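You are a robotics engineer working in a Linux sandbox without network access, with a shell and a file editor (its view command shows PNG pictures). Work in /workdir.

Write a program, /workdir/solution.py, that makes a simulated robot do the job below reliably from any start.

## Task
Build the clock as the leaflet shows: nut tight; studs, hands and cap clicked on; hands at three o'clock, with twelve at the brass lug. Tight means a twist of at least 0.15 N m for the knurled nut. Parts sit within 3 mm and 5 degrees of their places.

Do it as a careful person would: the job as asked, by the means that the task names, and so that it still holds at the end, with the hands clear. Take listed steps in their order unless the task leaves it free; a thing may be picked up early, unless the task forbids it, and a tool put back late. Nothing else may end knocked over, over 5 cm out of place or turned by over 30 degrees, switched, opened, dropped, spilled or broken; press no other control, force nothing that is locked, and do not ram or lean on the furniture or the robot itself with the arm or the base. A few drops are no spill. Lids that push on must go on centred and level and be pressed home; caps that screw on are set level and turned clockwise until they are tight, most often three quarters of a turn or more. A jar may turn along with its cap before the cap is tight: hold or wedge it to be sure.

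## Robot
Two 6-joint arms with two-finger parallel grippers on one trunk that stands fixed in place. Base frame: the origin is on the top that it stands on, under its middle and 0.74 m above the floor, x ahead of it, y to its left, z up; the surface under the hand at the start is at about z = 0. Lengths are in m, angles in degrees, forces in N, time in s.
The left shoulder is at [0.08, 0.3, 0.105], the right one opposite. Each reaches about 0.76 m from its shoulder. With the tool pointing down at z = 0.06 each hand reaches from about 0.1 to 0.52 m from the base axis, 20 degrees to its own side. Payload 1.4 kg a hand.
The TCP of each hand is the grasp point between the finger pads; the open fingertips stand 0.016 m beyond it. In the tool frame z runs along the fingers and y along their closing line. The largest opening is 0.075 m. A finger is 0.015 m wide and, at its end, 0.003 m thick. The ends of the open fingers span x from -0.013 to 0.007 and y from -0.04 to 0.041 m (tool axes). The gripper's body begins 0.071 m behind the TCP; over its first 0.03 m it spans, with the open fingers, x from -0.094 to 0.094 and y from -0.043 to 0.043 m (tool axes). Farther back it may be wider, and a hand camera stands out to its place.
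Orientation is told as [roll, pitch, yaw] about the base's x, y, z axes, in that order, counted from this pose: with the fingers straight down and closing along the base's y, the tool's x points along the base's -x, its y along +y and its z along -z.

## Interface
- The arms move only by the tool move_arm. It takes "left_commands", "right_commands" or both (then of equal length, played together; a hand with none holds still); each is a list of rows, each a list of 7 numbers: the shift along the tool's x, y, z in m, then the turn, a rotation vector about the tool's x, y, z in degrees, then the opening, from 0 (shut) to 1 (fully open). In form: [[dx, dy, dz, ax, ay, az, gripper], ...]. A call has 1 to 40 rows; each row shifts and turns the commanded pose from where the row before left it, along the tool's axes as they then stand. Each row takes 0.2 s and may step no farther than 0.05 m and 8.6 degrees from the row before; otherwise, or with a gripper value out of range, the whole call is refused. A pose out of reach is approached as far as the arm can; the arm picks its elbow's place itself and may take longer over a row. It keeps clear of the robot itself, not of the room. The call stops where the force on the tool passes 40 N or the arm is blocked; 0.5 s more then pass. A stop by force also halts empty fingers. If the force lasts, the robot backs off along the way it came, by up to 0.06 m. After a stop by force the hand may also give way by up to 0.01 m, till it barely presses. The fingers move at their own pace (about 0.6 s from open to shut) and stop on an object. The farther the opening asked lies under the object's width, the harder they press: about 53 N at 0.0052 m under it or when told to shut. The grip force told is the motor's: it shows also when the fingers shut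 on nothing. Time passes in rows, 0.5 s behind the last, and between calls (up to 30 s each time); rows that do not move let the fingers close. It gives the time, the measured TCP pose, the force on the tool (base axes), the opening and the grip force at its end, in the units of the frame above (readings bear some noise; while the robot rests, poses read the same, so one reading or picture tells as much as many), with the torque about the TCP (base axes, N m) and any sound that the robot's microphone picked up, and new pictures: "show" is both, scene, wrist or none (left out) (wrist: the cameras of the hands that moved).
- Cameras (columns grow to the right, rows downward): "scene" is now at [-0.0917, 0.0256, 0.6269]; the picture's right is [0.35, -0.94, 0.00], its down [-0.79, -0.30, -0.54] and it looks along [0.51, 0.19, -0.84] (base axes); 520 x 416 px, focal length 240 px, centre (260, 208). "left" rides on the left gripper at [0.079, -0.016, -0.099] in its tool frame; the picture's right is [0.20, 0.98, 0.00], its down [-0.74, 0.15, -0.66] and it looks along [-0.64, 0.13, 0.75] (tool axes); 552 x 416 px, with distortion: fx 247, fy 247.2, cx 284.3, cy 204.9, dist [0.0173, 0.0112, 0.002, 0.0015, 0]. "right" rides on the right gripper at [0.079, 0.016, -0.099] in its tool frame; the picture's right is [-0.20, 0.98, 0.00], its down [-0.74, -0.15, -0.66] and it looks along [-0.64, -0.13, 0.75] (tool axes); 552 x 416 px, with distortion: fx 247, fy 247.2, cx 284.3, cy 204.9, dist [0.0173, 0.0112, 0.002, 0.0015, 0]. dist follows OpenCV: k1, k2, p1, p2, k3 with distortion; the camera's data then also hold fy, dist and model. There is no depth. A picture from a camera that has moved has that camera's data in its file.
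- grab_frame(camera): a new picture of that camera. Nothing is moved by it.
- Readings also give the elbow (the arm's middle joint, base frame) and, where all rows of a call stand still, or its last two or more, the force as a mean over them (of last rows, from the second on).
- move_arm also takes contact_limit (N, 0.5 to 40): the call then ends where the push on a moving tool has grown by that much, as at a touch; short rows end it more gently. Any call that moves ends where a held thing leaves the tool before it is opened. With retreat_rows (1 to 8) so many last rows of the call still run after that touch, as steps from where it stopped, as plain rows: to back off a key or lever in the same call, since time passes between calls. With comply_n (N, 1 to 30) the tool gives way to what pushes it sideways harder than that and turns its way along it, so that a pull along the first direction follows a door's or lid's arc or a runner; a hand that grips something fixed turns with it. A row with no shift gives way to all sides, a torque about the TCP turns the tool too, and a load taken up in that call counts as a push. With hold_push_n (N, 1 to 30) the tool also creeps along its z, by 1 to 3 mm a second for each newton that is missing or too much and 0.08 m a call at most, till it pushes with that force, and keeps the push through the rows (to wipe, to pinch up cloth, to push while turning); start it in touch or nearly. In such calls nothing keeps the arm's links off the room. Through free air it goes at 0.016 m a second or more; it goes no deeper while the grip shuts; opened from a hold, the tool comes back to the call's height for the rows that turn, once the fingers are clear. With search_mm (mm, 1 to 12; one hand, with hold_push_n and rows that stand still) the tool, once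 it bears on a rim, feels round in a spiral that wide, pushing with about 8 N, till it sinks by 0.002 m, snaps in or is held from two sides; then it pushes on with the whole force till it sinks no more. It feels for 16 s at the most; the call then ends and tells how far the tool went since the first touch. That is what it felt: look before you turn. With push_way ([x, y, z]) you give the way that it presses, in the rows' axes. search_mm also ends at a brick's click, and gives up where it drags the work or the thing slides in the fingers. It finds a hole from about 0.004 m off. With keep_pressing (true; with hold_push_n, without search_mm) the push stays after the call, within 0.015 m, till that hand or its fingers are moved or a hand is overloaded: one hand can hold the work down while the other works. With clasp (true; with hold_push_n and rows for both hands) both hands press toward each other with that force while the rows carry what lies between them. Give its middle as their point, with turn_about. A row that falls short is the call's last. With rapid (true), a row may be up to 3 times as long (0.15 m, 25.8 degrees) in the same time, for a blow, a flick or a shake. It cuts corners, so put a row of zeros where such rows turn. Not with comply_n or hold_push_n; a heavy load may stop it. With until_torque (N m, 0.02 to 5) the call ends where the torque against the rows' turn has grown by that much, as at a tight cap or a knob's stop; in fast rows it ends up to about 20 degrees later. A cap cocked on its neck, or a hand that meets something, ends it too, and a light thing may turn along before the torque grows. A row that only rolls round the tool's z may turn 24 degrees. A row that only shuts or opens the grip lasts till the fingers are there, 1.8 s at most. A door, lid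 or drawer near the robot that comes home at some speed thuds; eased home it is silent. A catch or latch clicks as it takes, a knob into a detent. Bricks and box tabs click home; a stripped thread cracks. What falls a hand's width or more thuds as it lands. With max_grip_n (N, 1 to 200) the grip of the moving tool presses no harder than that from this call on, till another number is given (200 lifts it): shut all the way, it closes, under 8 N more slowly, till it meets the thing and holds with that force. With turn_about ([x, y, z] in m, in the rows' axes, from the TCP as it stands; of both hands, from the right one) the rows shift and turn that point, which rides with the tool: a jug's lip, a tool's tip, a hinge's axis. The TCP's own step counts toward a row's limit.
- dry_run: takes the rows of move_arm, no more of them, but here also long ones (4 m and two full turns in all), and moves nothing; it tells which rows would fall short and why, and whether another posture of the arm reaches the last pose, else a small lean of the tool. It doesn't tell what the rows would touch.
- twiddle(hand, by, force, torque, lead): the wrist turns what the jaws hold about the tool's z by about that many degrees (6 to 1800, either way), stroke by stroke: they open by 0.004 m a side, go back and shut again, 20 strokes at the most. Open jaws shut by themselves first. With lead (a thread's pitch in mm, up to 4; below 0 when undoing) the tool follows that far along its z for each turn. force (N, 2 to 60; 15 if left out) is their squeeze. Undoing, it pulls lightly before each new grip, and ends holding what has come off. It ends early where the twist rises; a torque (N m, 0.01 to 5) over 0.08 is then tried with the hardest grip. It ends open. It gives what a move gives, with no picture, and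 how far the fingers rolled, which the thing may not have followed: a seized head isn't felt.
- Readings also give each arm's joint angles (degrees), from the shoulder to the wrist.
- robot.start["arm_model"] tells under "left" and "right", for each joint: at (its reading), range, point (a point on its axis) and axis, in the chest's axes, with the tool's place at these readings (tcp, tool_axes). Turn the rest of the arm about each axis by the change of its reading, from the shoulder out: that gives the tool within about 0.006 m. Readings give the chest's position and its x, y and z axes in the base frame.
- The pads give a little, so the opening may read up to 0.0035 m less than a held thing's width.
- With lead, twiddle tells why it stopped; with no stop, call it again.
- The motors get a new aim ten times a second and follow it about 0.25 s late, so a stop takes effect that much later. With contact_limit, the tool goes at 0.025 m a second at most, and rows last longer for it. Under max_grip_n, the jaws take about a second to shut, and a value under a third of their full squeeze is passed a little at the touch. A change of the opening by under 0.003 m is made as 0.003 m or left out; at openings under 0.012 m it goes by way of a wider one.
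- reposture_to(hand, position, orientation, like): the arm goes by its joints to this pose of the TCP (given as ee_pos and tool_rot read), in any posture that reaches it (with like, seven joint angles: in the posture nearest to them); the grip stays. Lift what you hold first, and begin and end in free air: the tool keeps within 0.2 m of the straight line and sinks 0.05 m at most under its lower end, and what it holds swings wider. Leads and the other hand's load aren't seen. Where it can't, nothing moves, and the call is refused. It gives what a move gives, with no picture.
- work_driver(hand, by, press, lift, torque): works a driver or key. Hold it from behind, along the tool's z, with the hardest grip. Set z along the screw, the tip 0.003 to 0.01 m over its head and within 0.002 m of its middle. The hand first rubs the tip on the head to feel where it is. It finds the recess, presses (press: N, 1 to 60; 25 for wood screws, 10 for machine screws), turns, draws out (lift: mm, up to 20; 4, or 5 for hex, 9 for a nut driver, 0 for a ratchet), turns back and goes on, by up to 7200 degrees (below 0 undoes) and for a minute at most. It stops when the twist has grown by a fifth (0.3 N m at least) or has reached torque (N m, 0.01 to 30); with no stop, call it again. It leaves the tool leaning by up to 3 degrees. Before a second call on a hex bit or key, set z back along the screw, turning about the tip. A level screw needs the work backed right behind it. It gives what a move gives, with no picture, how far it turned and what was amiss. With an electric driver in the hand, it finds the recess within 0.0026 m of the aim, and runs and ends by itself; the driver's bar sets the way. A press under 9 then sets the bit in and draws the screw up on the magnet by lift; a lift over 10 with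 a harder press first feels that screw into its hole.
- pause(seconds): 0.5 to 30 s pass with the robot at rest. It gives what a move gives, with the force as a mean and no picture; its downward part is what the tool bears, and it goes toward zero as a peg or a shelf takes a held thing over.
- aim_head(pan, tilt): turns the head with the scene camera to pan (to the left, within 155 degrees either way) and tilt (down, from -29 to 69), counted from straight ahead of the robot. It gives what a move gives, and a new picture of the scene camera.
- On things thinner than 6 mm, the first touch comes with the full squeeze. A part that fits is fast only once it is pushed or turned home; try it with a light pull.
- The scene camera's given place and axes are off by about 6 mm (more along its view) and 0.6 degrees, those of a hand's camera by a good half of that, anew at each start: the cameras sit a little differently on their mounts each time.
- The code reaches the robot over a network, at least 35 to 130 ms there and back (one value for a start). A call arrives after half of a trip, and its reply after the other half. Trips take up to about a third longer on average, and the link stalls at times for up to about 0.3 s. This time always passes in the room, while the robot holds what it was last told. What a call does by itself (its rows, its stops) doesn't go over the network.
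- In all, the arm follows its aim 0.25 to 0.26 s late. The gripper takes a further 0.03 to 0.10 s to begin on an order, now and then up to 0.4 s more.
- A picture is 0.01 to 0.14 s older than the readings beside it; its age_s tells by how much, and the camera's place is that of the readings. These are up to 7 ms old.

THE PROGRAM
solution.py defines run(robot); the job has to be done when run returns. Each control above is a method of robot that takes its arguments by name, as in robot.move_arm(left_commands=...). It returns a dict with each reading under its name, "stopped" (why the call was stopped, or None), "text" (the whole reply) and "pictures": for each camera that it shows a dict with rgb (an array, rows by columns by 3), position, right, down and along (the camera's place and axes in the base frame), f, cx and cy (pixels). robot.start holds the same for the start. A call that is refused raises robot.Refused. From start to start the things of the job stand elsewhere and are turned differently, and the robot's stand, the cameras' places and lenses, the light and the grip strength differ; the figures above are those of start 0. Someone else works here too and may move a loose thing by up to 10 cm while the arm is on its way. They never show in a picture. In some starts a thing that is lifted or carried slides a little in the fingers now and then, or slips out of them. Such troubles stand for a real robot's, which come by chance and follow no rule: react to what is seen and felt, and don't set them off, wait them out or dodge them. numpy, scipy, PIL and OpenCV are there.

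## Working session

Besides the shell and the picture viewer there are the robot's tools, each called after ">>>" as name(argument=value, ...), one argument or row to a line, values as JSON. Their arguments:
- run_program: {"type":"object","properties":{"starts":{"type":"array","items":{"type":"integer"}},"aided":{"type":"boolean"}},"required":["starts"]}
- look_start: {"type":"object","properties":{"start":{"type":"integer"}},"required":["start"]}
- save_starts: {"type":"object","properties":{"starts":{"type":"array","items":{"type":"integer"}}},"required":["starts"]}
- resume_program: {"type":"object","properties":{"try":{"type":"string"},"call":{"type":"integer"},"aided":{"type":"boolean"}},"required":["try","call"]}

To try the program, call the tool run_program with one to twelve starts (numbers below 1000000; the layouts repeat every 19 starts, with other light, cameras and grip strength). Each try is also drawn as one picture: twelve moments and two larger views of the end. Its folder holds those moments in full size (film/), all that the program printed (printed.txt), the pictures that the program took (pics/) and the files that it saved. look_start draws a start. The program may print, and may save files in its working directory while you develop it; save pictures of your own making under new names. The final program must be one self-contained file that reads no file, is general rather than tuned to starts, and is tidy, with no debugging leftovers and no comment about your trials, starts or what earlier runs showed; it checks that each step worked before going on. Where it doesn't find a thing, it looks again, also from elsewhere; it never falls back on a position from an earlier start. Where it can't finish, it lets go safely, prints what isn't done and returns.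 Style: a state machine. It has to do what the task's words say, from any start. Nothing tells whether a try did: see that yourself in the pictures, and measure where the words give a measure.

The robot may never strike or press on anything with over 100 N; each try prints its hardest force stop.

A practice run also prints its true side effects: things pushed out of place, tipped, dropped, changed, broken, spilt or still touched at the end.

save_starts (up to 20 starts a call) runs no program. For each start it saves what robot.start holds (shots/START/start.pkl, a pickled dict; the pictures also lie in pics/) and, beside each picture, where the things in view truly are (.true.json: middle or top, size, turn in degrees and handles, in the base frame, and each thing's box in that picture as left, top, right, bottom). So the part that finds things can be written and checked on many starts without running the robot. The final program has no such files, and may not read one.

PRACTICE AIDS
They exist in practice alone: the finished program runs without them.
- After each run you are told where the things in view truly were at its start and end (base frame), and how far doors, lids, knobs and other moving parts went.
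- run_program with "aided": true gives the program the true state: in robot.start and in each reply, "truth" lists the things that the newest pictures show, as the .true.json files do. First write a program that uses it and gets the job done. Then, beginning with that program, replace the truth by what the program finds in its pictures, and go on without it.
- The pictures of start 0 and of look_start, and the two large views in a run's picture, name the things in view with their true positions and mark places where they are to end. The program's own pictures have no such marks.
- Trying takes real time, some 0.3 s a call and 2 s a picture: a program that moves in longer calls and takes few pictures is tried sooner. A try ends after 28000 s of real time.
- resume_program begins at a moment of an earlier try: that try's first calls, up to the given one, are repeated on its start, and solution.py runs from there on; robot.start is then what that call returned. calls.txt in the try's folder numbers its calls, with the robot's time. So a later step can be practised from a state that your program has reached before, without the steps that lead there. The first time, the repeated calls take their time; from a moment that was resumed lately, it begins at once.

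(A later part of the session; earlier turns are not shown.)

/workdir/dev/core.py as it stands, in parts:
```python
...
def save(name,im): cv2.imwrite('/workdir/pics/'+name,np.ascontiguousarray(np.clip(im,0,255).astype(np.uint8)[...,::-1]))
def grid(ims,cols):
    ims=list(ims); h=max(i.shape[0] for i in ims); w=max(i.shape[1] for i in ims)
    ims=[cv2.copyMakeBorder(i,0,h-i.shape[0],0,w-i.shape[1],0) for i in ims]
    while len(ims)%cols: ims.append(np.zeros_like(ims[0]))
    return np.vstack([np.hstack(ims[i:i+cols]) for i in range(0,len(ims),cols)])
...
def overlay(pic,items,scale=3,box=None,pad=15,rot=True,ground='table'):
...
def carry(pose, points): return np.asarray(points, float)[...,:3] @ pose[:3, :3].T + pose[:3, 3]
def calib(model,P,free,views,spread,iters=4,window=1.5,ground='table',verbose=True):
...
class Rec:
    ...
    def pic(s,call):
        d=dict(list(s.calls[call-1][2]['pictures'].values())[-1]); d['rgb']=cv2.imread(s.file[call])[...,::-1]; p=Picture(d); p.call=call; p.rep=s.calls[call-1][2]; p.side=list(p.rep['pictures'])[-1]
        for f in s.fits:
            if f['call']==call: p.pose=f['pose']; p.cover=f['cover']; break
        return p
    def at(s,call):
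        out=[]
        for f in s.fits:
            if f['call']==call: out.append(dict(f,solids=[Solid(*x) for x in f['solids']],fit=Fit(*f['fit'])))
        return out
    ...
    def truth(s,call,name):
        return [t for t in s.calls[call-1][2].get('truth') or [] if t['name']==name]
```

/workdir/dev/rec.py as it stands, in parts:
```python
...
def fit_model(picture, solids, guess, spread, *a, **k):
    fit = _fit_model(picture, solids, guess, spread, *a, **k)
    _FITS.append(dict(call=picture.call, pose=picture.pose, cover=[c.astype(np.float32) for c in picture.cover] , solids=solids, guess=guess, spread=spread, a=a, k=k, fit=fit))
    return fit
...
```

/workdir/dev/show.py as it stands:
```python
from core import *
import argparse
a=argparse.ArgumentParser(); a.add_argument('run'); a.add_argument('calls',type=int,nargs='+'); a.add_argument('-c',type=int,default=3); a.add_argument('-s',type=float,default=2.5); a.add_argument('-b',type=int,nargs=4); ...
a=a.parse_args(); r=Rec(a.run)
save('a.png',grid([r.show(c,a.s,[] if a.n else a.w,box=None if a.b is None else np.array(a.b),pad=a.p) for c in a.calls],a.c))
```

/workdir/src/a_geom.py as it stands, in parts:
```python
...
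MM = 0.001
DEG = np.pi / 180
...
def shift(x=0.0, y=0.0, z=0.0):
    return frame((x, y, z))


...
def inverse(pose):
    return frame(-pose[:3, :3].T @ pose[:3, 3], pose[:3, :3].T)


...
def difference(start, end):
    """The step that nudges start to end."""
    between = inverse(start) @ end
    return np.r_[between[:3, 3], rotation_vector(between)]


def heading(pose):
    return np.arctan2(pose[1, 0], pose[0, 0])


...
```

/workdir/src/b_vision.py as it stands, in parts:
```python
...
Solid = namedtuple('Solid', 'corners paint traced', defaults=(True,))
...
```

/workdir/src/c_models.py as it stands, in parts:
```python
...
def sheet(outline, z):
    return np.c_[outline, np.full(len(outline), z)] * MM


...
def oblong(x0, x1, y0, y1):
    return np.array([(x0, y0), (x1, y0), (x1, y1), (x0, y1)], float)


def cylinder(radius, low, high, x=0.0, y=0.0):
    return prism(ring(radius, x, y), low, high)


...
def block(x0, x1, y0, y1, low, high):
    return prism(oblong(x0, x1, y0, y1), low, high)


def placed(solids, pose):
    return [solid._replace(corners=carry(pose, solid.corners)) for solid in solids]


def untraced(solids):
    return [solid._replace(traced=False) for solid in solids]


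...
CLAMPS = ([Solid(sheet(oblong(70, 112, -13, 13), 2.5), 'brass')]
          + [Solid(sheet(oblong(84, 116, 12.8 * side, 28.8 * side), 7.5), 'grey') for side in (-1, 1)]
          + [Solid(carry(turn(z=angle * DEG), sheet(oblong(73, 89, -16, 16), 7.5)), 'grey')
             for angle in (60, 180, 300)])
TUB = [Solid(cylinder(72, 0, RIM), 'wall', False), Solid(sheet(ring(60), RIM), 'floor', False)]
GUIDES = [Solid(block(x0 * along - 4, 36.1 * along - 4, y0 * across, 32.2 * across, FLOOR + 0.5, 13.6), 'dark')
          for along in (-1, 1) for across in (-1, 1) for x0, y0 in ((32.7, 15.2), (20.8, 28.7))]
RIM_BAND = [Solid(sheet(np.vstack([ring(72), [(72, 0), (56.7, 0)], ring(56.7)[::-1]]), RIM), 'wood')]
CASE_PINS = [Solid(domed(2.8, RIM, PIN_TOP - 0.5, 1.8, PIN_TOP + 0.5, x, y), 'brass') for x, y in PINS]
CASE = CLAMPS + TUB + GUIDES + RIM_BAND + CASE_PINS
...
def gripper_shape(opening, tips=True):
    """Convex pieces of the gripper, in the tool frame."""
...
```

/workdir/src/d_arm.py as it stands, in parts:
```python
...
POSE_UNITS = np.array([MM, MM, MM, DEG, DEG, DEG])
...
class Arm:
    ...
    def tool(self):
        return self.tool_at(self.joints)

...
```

View /workdir/pics/a.png

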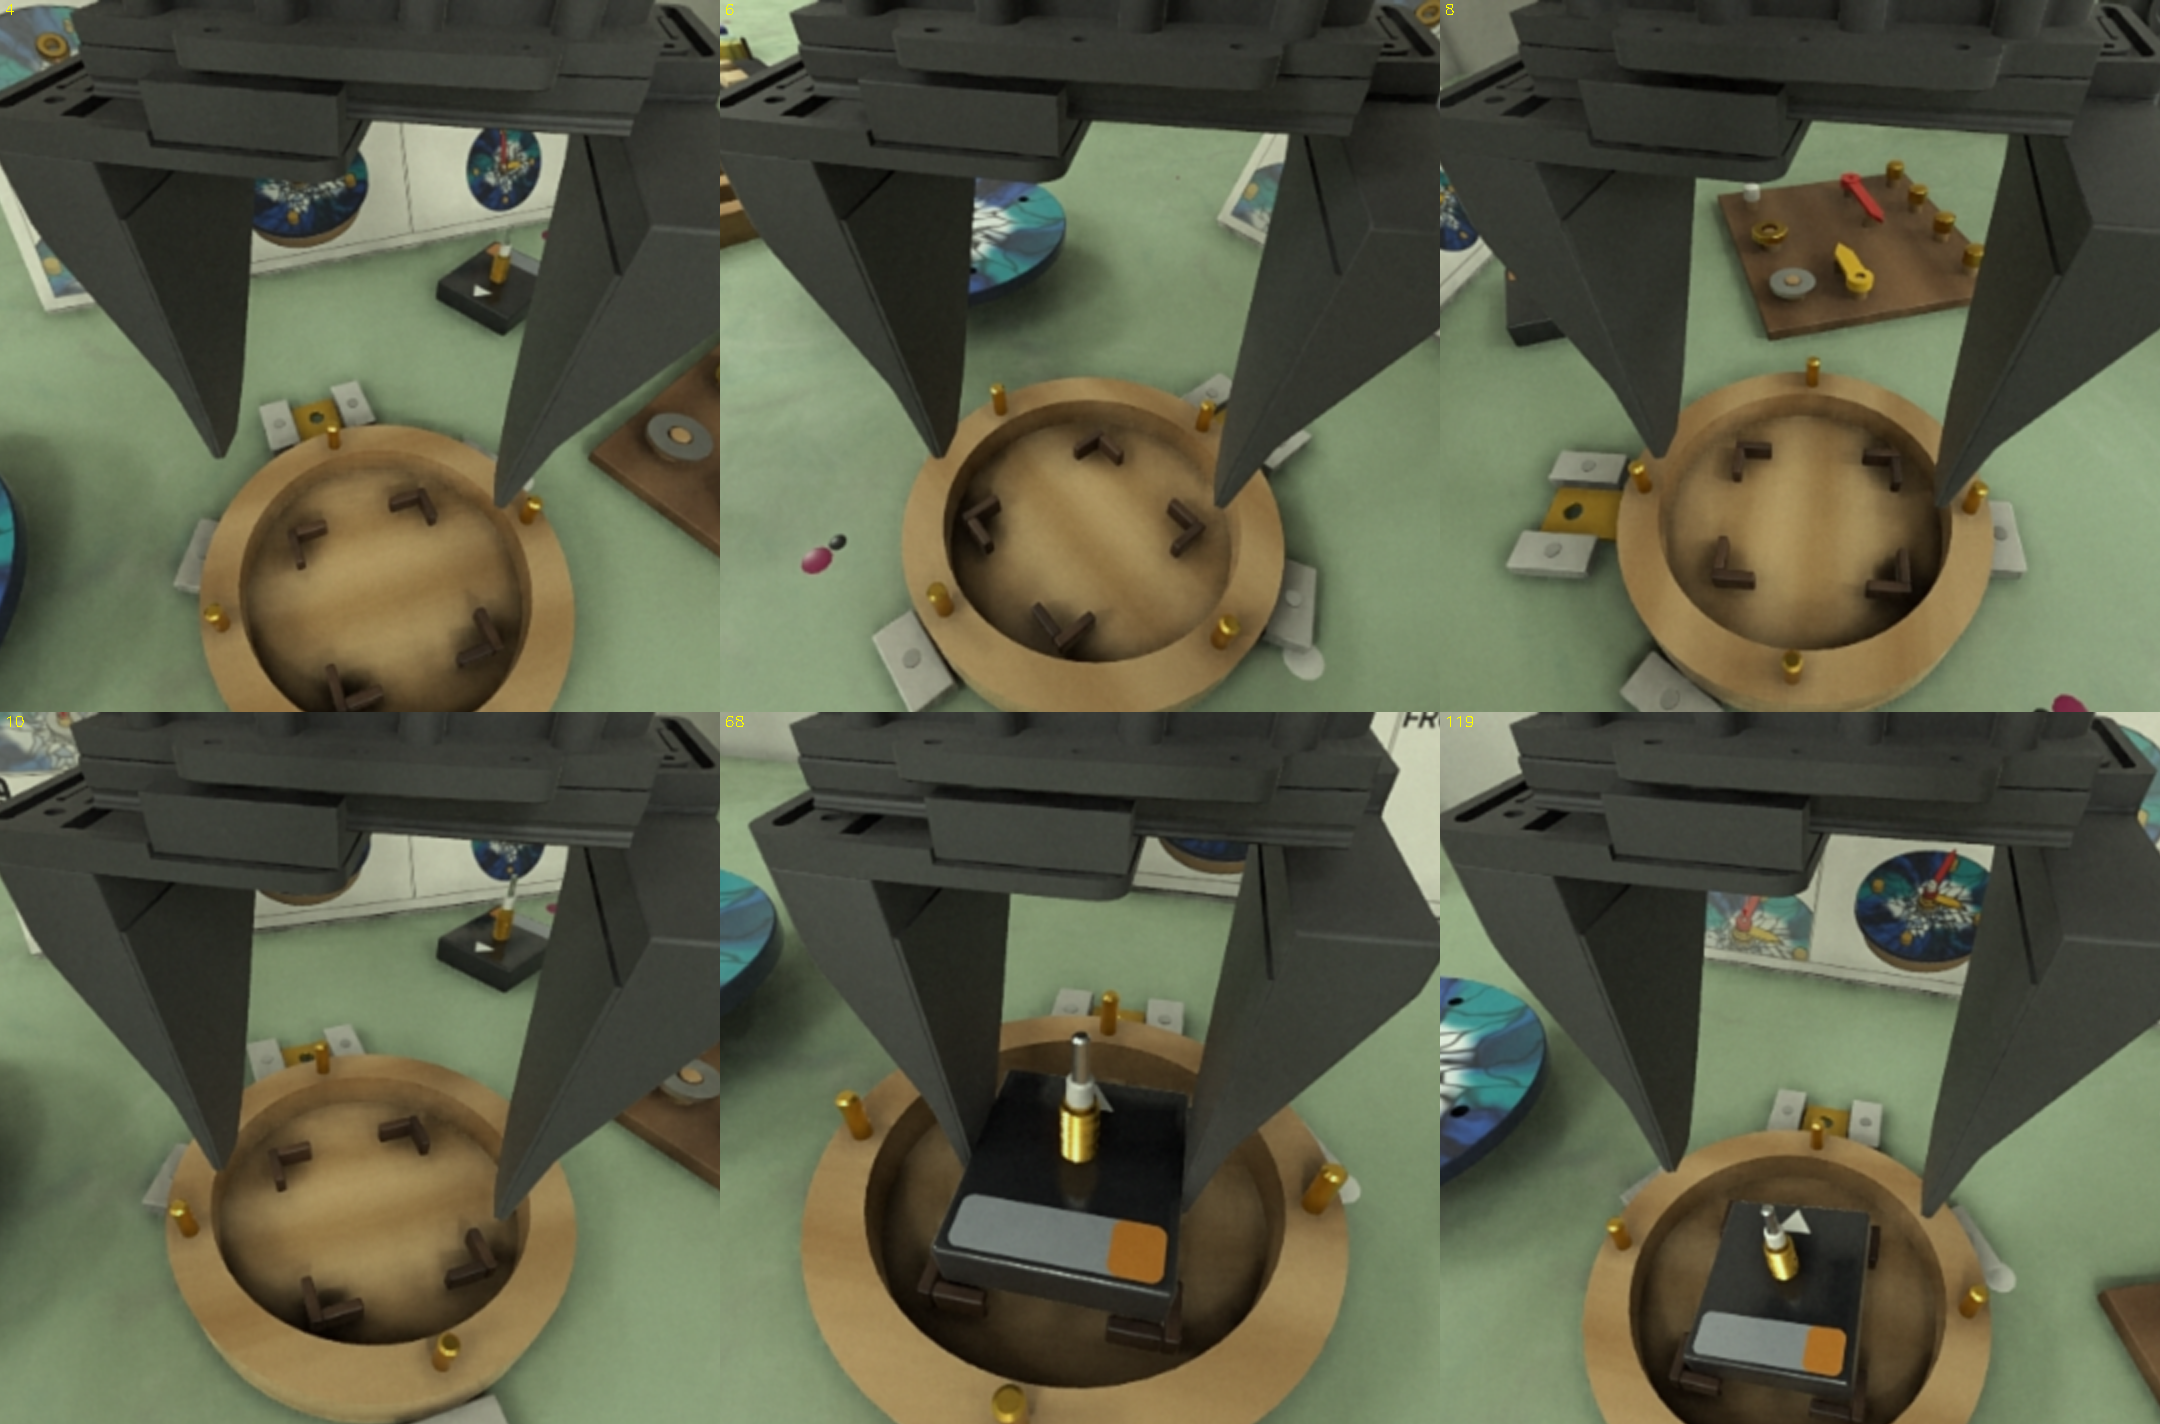

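```bash
cd /workdir/dev; python show.py 007_start11 68 116 119 10 -n -s 5 -c 2 -b 190 60 380 260; python - <<'E'
from core import *
r=Rec('007_start11')
for c in (55,57,68): print(r.calls[c-1][2]['left_opening'])
print(r.truth(68,'clock movement'), r.truth(68,'clock case'))
E
```

```text
0.0551
0.0551Traceback (most recent call last):
  File "<stdin>", line 3, in <module>
KeyError: 'left_opening'
```

View /workdir/pics/a.png

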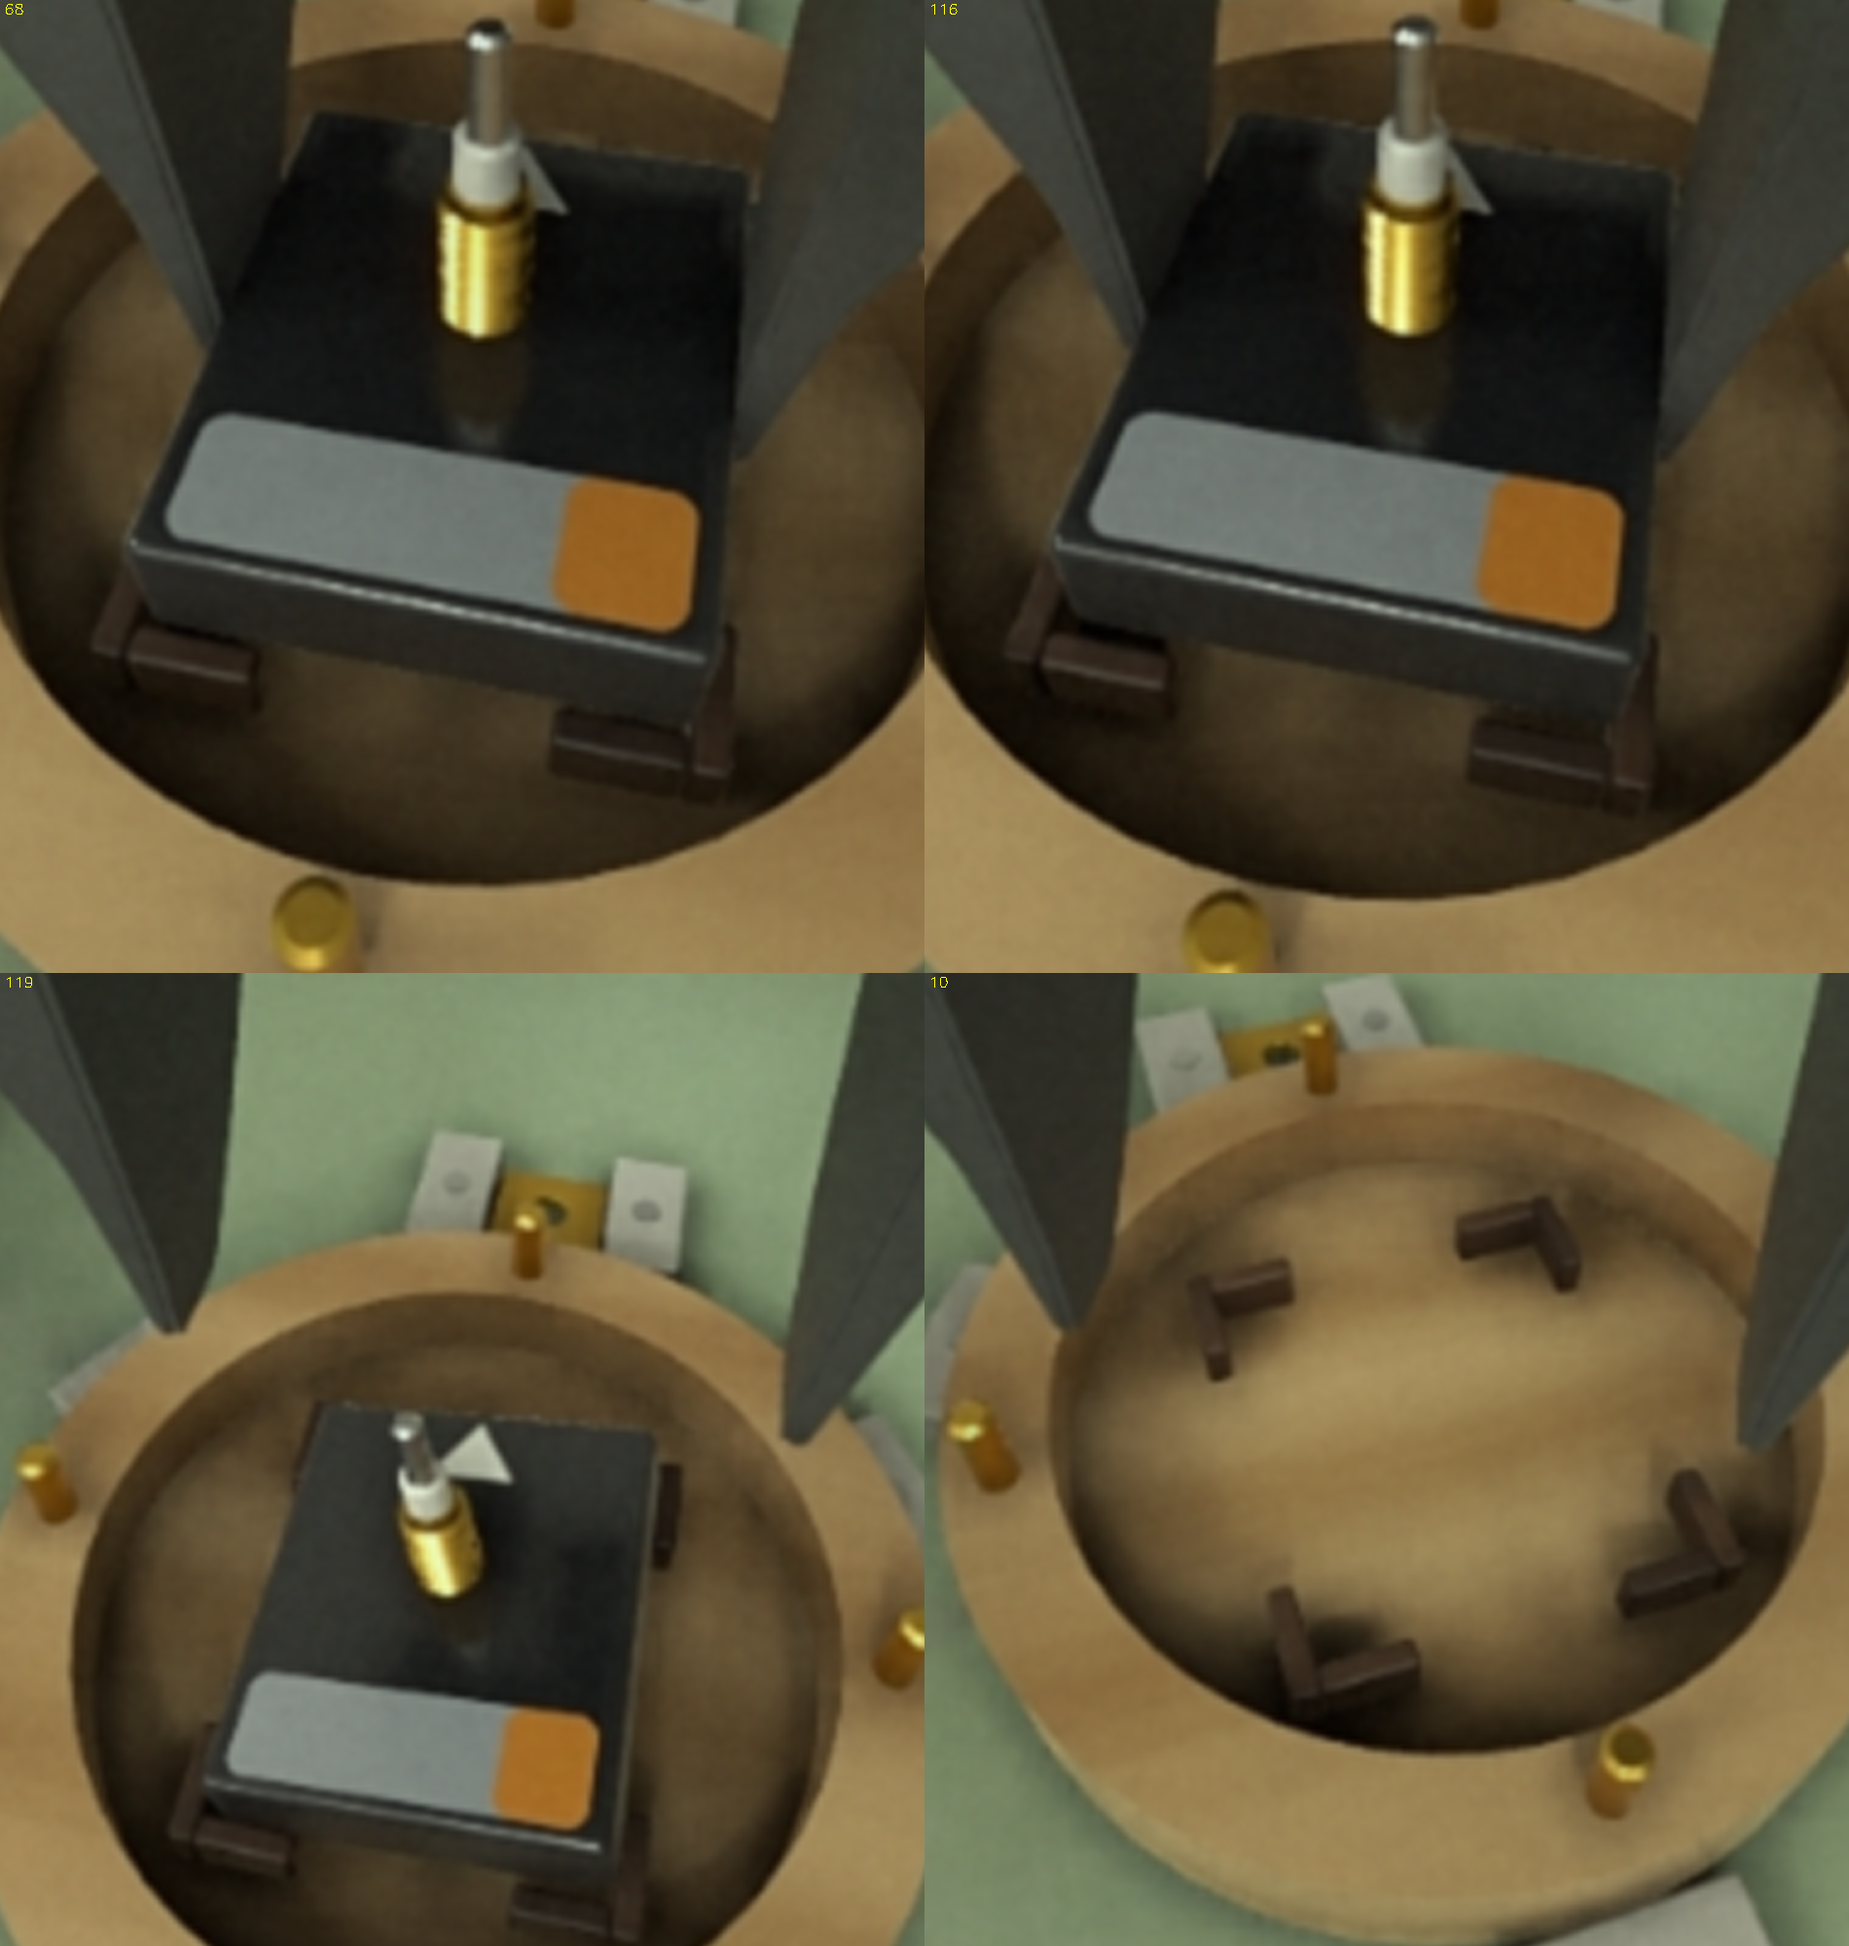

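```bash
cd /workdir/dev; cat > t8.py <<'E'
from core import *
r=Rec('007_start11')
views=[]
for c in (42,44,46,48,54,56):
    f=r.at(c)[0]; p=r.pic(c); g=f['fit'].pose.copy(); g[2,3]=0
    views.append([p,g,g]); print(c,p.pose[:3,3])
def model(P,p):
    h=P['h']
    return [Solid(block(P['x0'],P['x1'],-28,28,P['lo'],h),'black'), Solid(sheet(oblong(P['x0'],P['x1'],-28,28),h),'black'),
      Solid(sheet(np.array([(P['t1'],0),(P['t0'],P['tw']),(P['t0'],-P['tw'])]),h),'white'),
      Solid(sheet(oblong(P['b0'],P['b1'],P['bm'],P['bw']),h),'grey'),Solid(sheet(oblong(P['b0'],P['b1'],-P['bw'],P['bm']),h),'orange'),
      Solid(cylinder(5.05,h,P['c']),'brass'),Solid(cylinder(3.4,P['c'],P['s']),'white'),Solid(cylinder(1.8,P['s'],P['top']),'steel')]
P=dict(h=16,x0=-36,x1=28,lo=0,t1=26.4,t0=15.5,tw=7.3,b0=-34.6,b1=-19.9,bm=-13,bw=25.4,c=35,s=42,top=53)
P=calib(model,P,list(P),views,np.array([3,3,.05,.1,.1,2])*POSE_UNITS,iters=10)
for v in views: print((v[1][:3,3]/MM).round(1), heading(v[1])/DEG)
save('a.png',grid([overlay(v[0],[(model(P,0),v[1])],4) for v in views],3))
E
python t8.py
```

```text
42 [0.2769 0.1252 0.1782]
44 [0.1518 0.1239 0.1786]
46 [0.1314 0.0011 0.1778]
48 [0.2498 0.1414 0.1791]
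54 [0.2552 0.1235 0.1178]
56 [0.2549 0.1227 0.1182]
q 0.754 0.69 {'h': 14.73, 'x0': -36.13, 'x1': 27.49, 'lo': -1.5, 't1': 25.83, 't0': 15.09, 'tw': 7.18, 'b0': -34.44, 'b1': -19.88, 'bm': -12.66, 'bw': 25.04, 'c': 33.57, 's': 40.5, 'top': 51.77}
q 0.923 0.88 {'h': 14.14, 'x0': -36.04, 'x1': 27.74, 'lo': -1.6, 't1': 25.84, 't0': 15.35, 'tw': 7.34, 'b0': -34.09, 'b1': -19.47, 'bm': -12.4, 'bw': 25.11, 'c': 33.46, 's': 39.7, 'top': 52.02}
[221.6  44.7  -0. ] -122.86388935279163
[223.   45.2  -0. ] -122.78320418036586
[224.3  47.2  -0. ] -122.56794653093638
[221.7  44.9  -0. ] -123.05607281144664
[221.9  45.6   0. ] -122.72067577788678
[221.8  44.8   0. ] -122.60756906240695
```

View /workdir/pics/a.png

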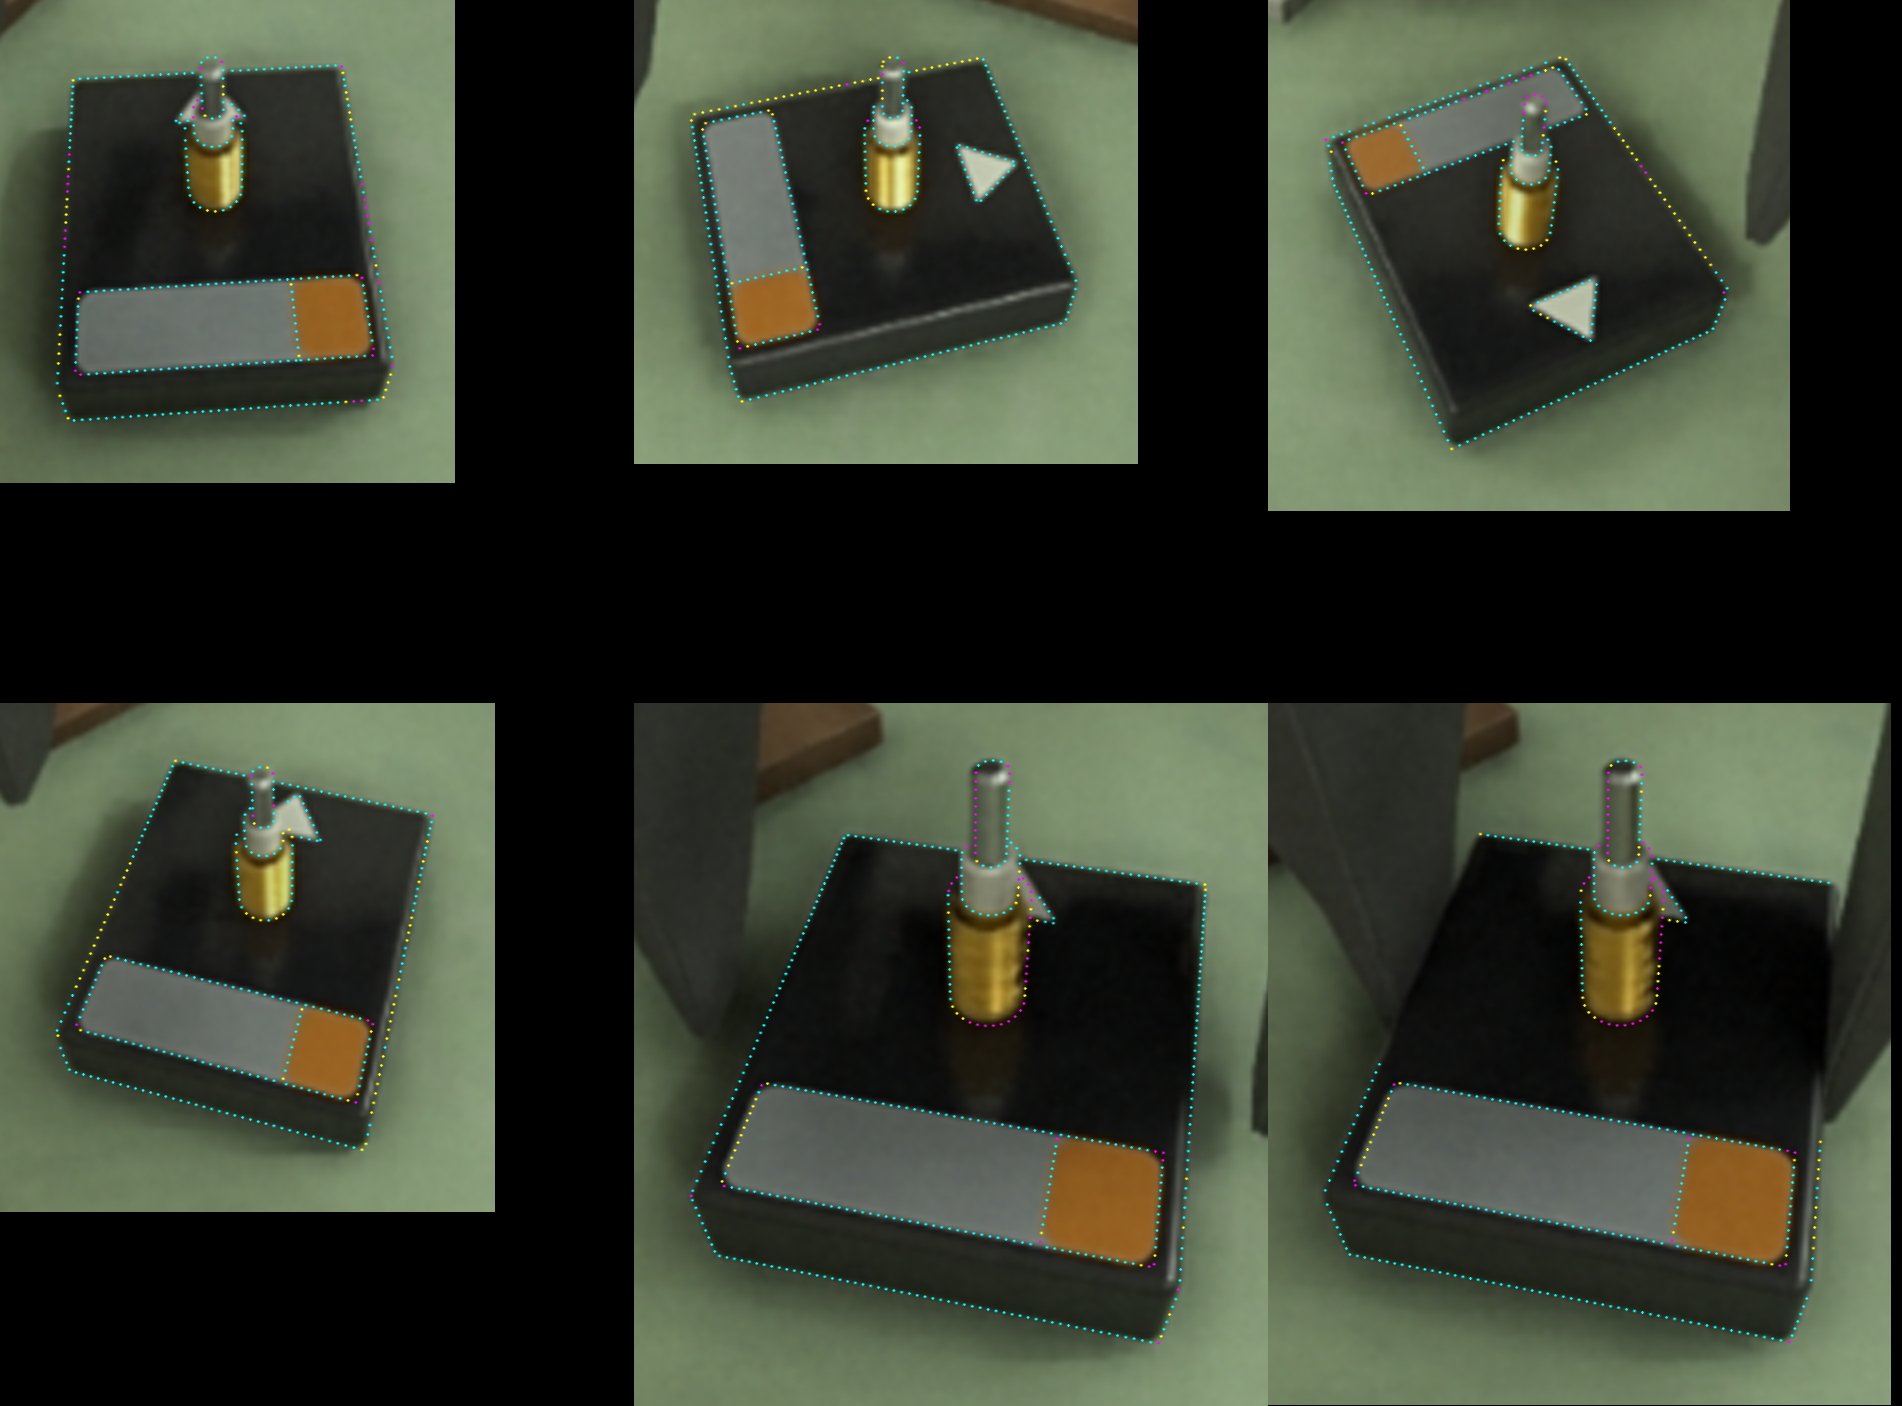

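```bash
cd /workdir/dev; cat > t9.py <<'E'
from core import *
r=Rec('007_start11')
P=dict(h=15.8,x0=-36,x1=27.8,lo=0,t1=25.84,t0=15.35,tw=7.34,b0=-34.1,b1=-19.5,bm=-12.4,bw=25.1,c=35,s=41.5,top=53.5)
def model(P,p):
    h=P['h']
    return [Solid(block(P['x0'],P['x1'],-28,28,P['lo'],h),'black'), Solid(sheet(oblong(P['x0'],P['x1'],-28,28),h),'black'),
      Solid(sheet(np.array([(P['t1'],0),(P['t0'],P['tw']),(P['t0'],-P['tw'])]),h),'white'),
      Solid(sheet(oblong(P['b0'],P['b1'],P['bm'],P['bw']),h),'grey'),Solid(sheet(oblong(P['b0'],P['b1'],-P['bw'],P['bm']),h),'orange'),
      Solid(cylinder(5.05,h,P['c']),'brass'),Solid(cylinder(3.4,P['c'],P['s']),'white'),Solid(cylinder(1.8,P['s'],P['top']),'steel')]
M=model(P,0)
case=shift(0.3377,0.148)
d=r.at(58)[0]; mv={m['call']:m for m in r.moves}
g=inverse(mv[57]['tool'])@d['fit'].pose
cam=inverse(mv[57]['tool'])@d['pose']
ims=[]
for c in (68,75,80,87,98,116):
    p=r.pic(c); tool=mv[c-1]['tool']; p.pose=tool@cam; p.cover=[carry(tool,x) for x in gripper_shape(0.055)]
    fm=fit_model(p,M,tool@g,np.array([3,3,3,1,1,1])*POSE_UNITS,ground='floor')
    fc=fit_model(p,CLAMPS+TUB+GUIDES+RIM_BAND+CASE_PINS+untraced(placed(M,inverse(case)@fm.pose)),case,np.array([3,3,3,1,1,1])*POSE_UNITS)
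    print(c,round(fm.quality,2),round(fc.quality,2),difference(case,fc.pose)/POSE_UNITS,difference(fc.pose,fm.pose)/POSE_UNITS, r.truth(c,'clock movement')[0]['foot_top_z'])
    ims.append(overlay(p,[(CASE+placed(M,inverse(fc.pose)@fm.pose),fc.pose)],4))
save('a.png',grid(ims[:2],1))
E
python t9.py
```

```text
68 0.81 0.81 [-0.0245  0.843  -1.0166 -0.134  -0.0738 -0.0662] [ 0.99   -0.9935 17.1727 -0.5504 -0.14   -0.556 ] [0.019, 0.073]
75 0.8 0.84 [-0.3001  0.4751 -0.9837 -0.0951 -0.1036 -0.1726] [-1.6004 -1.2083 16.7347 -0.3167  0.4639 -0.3595] [0.019, 0.072]
80 0.79 0.81 [-0.286   0.3552 -0.9735 -0.1136 -0.0538 -0.1977] [ 0.5119 -1.1856 16.7806 -0.3444  0.4075 -0.3284] [0.019, 0.073]
87 0.82 0.81 [-0.0531  0.8252 -0.9399 -0.1403 -0.1316 -0.1152] [ 3.0023 -1.0655 16.7233 -0.2679  0.6415 -0.2287] [0.019, 0.073]
98 0.8 0.81 [ 0.1303  0.9066 -0.8175 -0.159  -0.0299 -0.0837] [ 1.2988  0.8309 16.5695 -0.2947  0.6979 -0.3992] [0.019, 0.073]
116 0.81 0.81 [-0.6465  0.6602 -1.2456 -0.0105 -0.1002 -0.1305] [ 2.1934 -1.1963 16.3103 -0.6374  0.4861 -0.3924] [0.018, 0.072]
```

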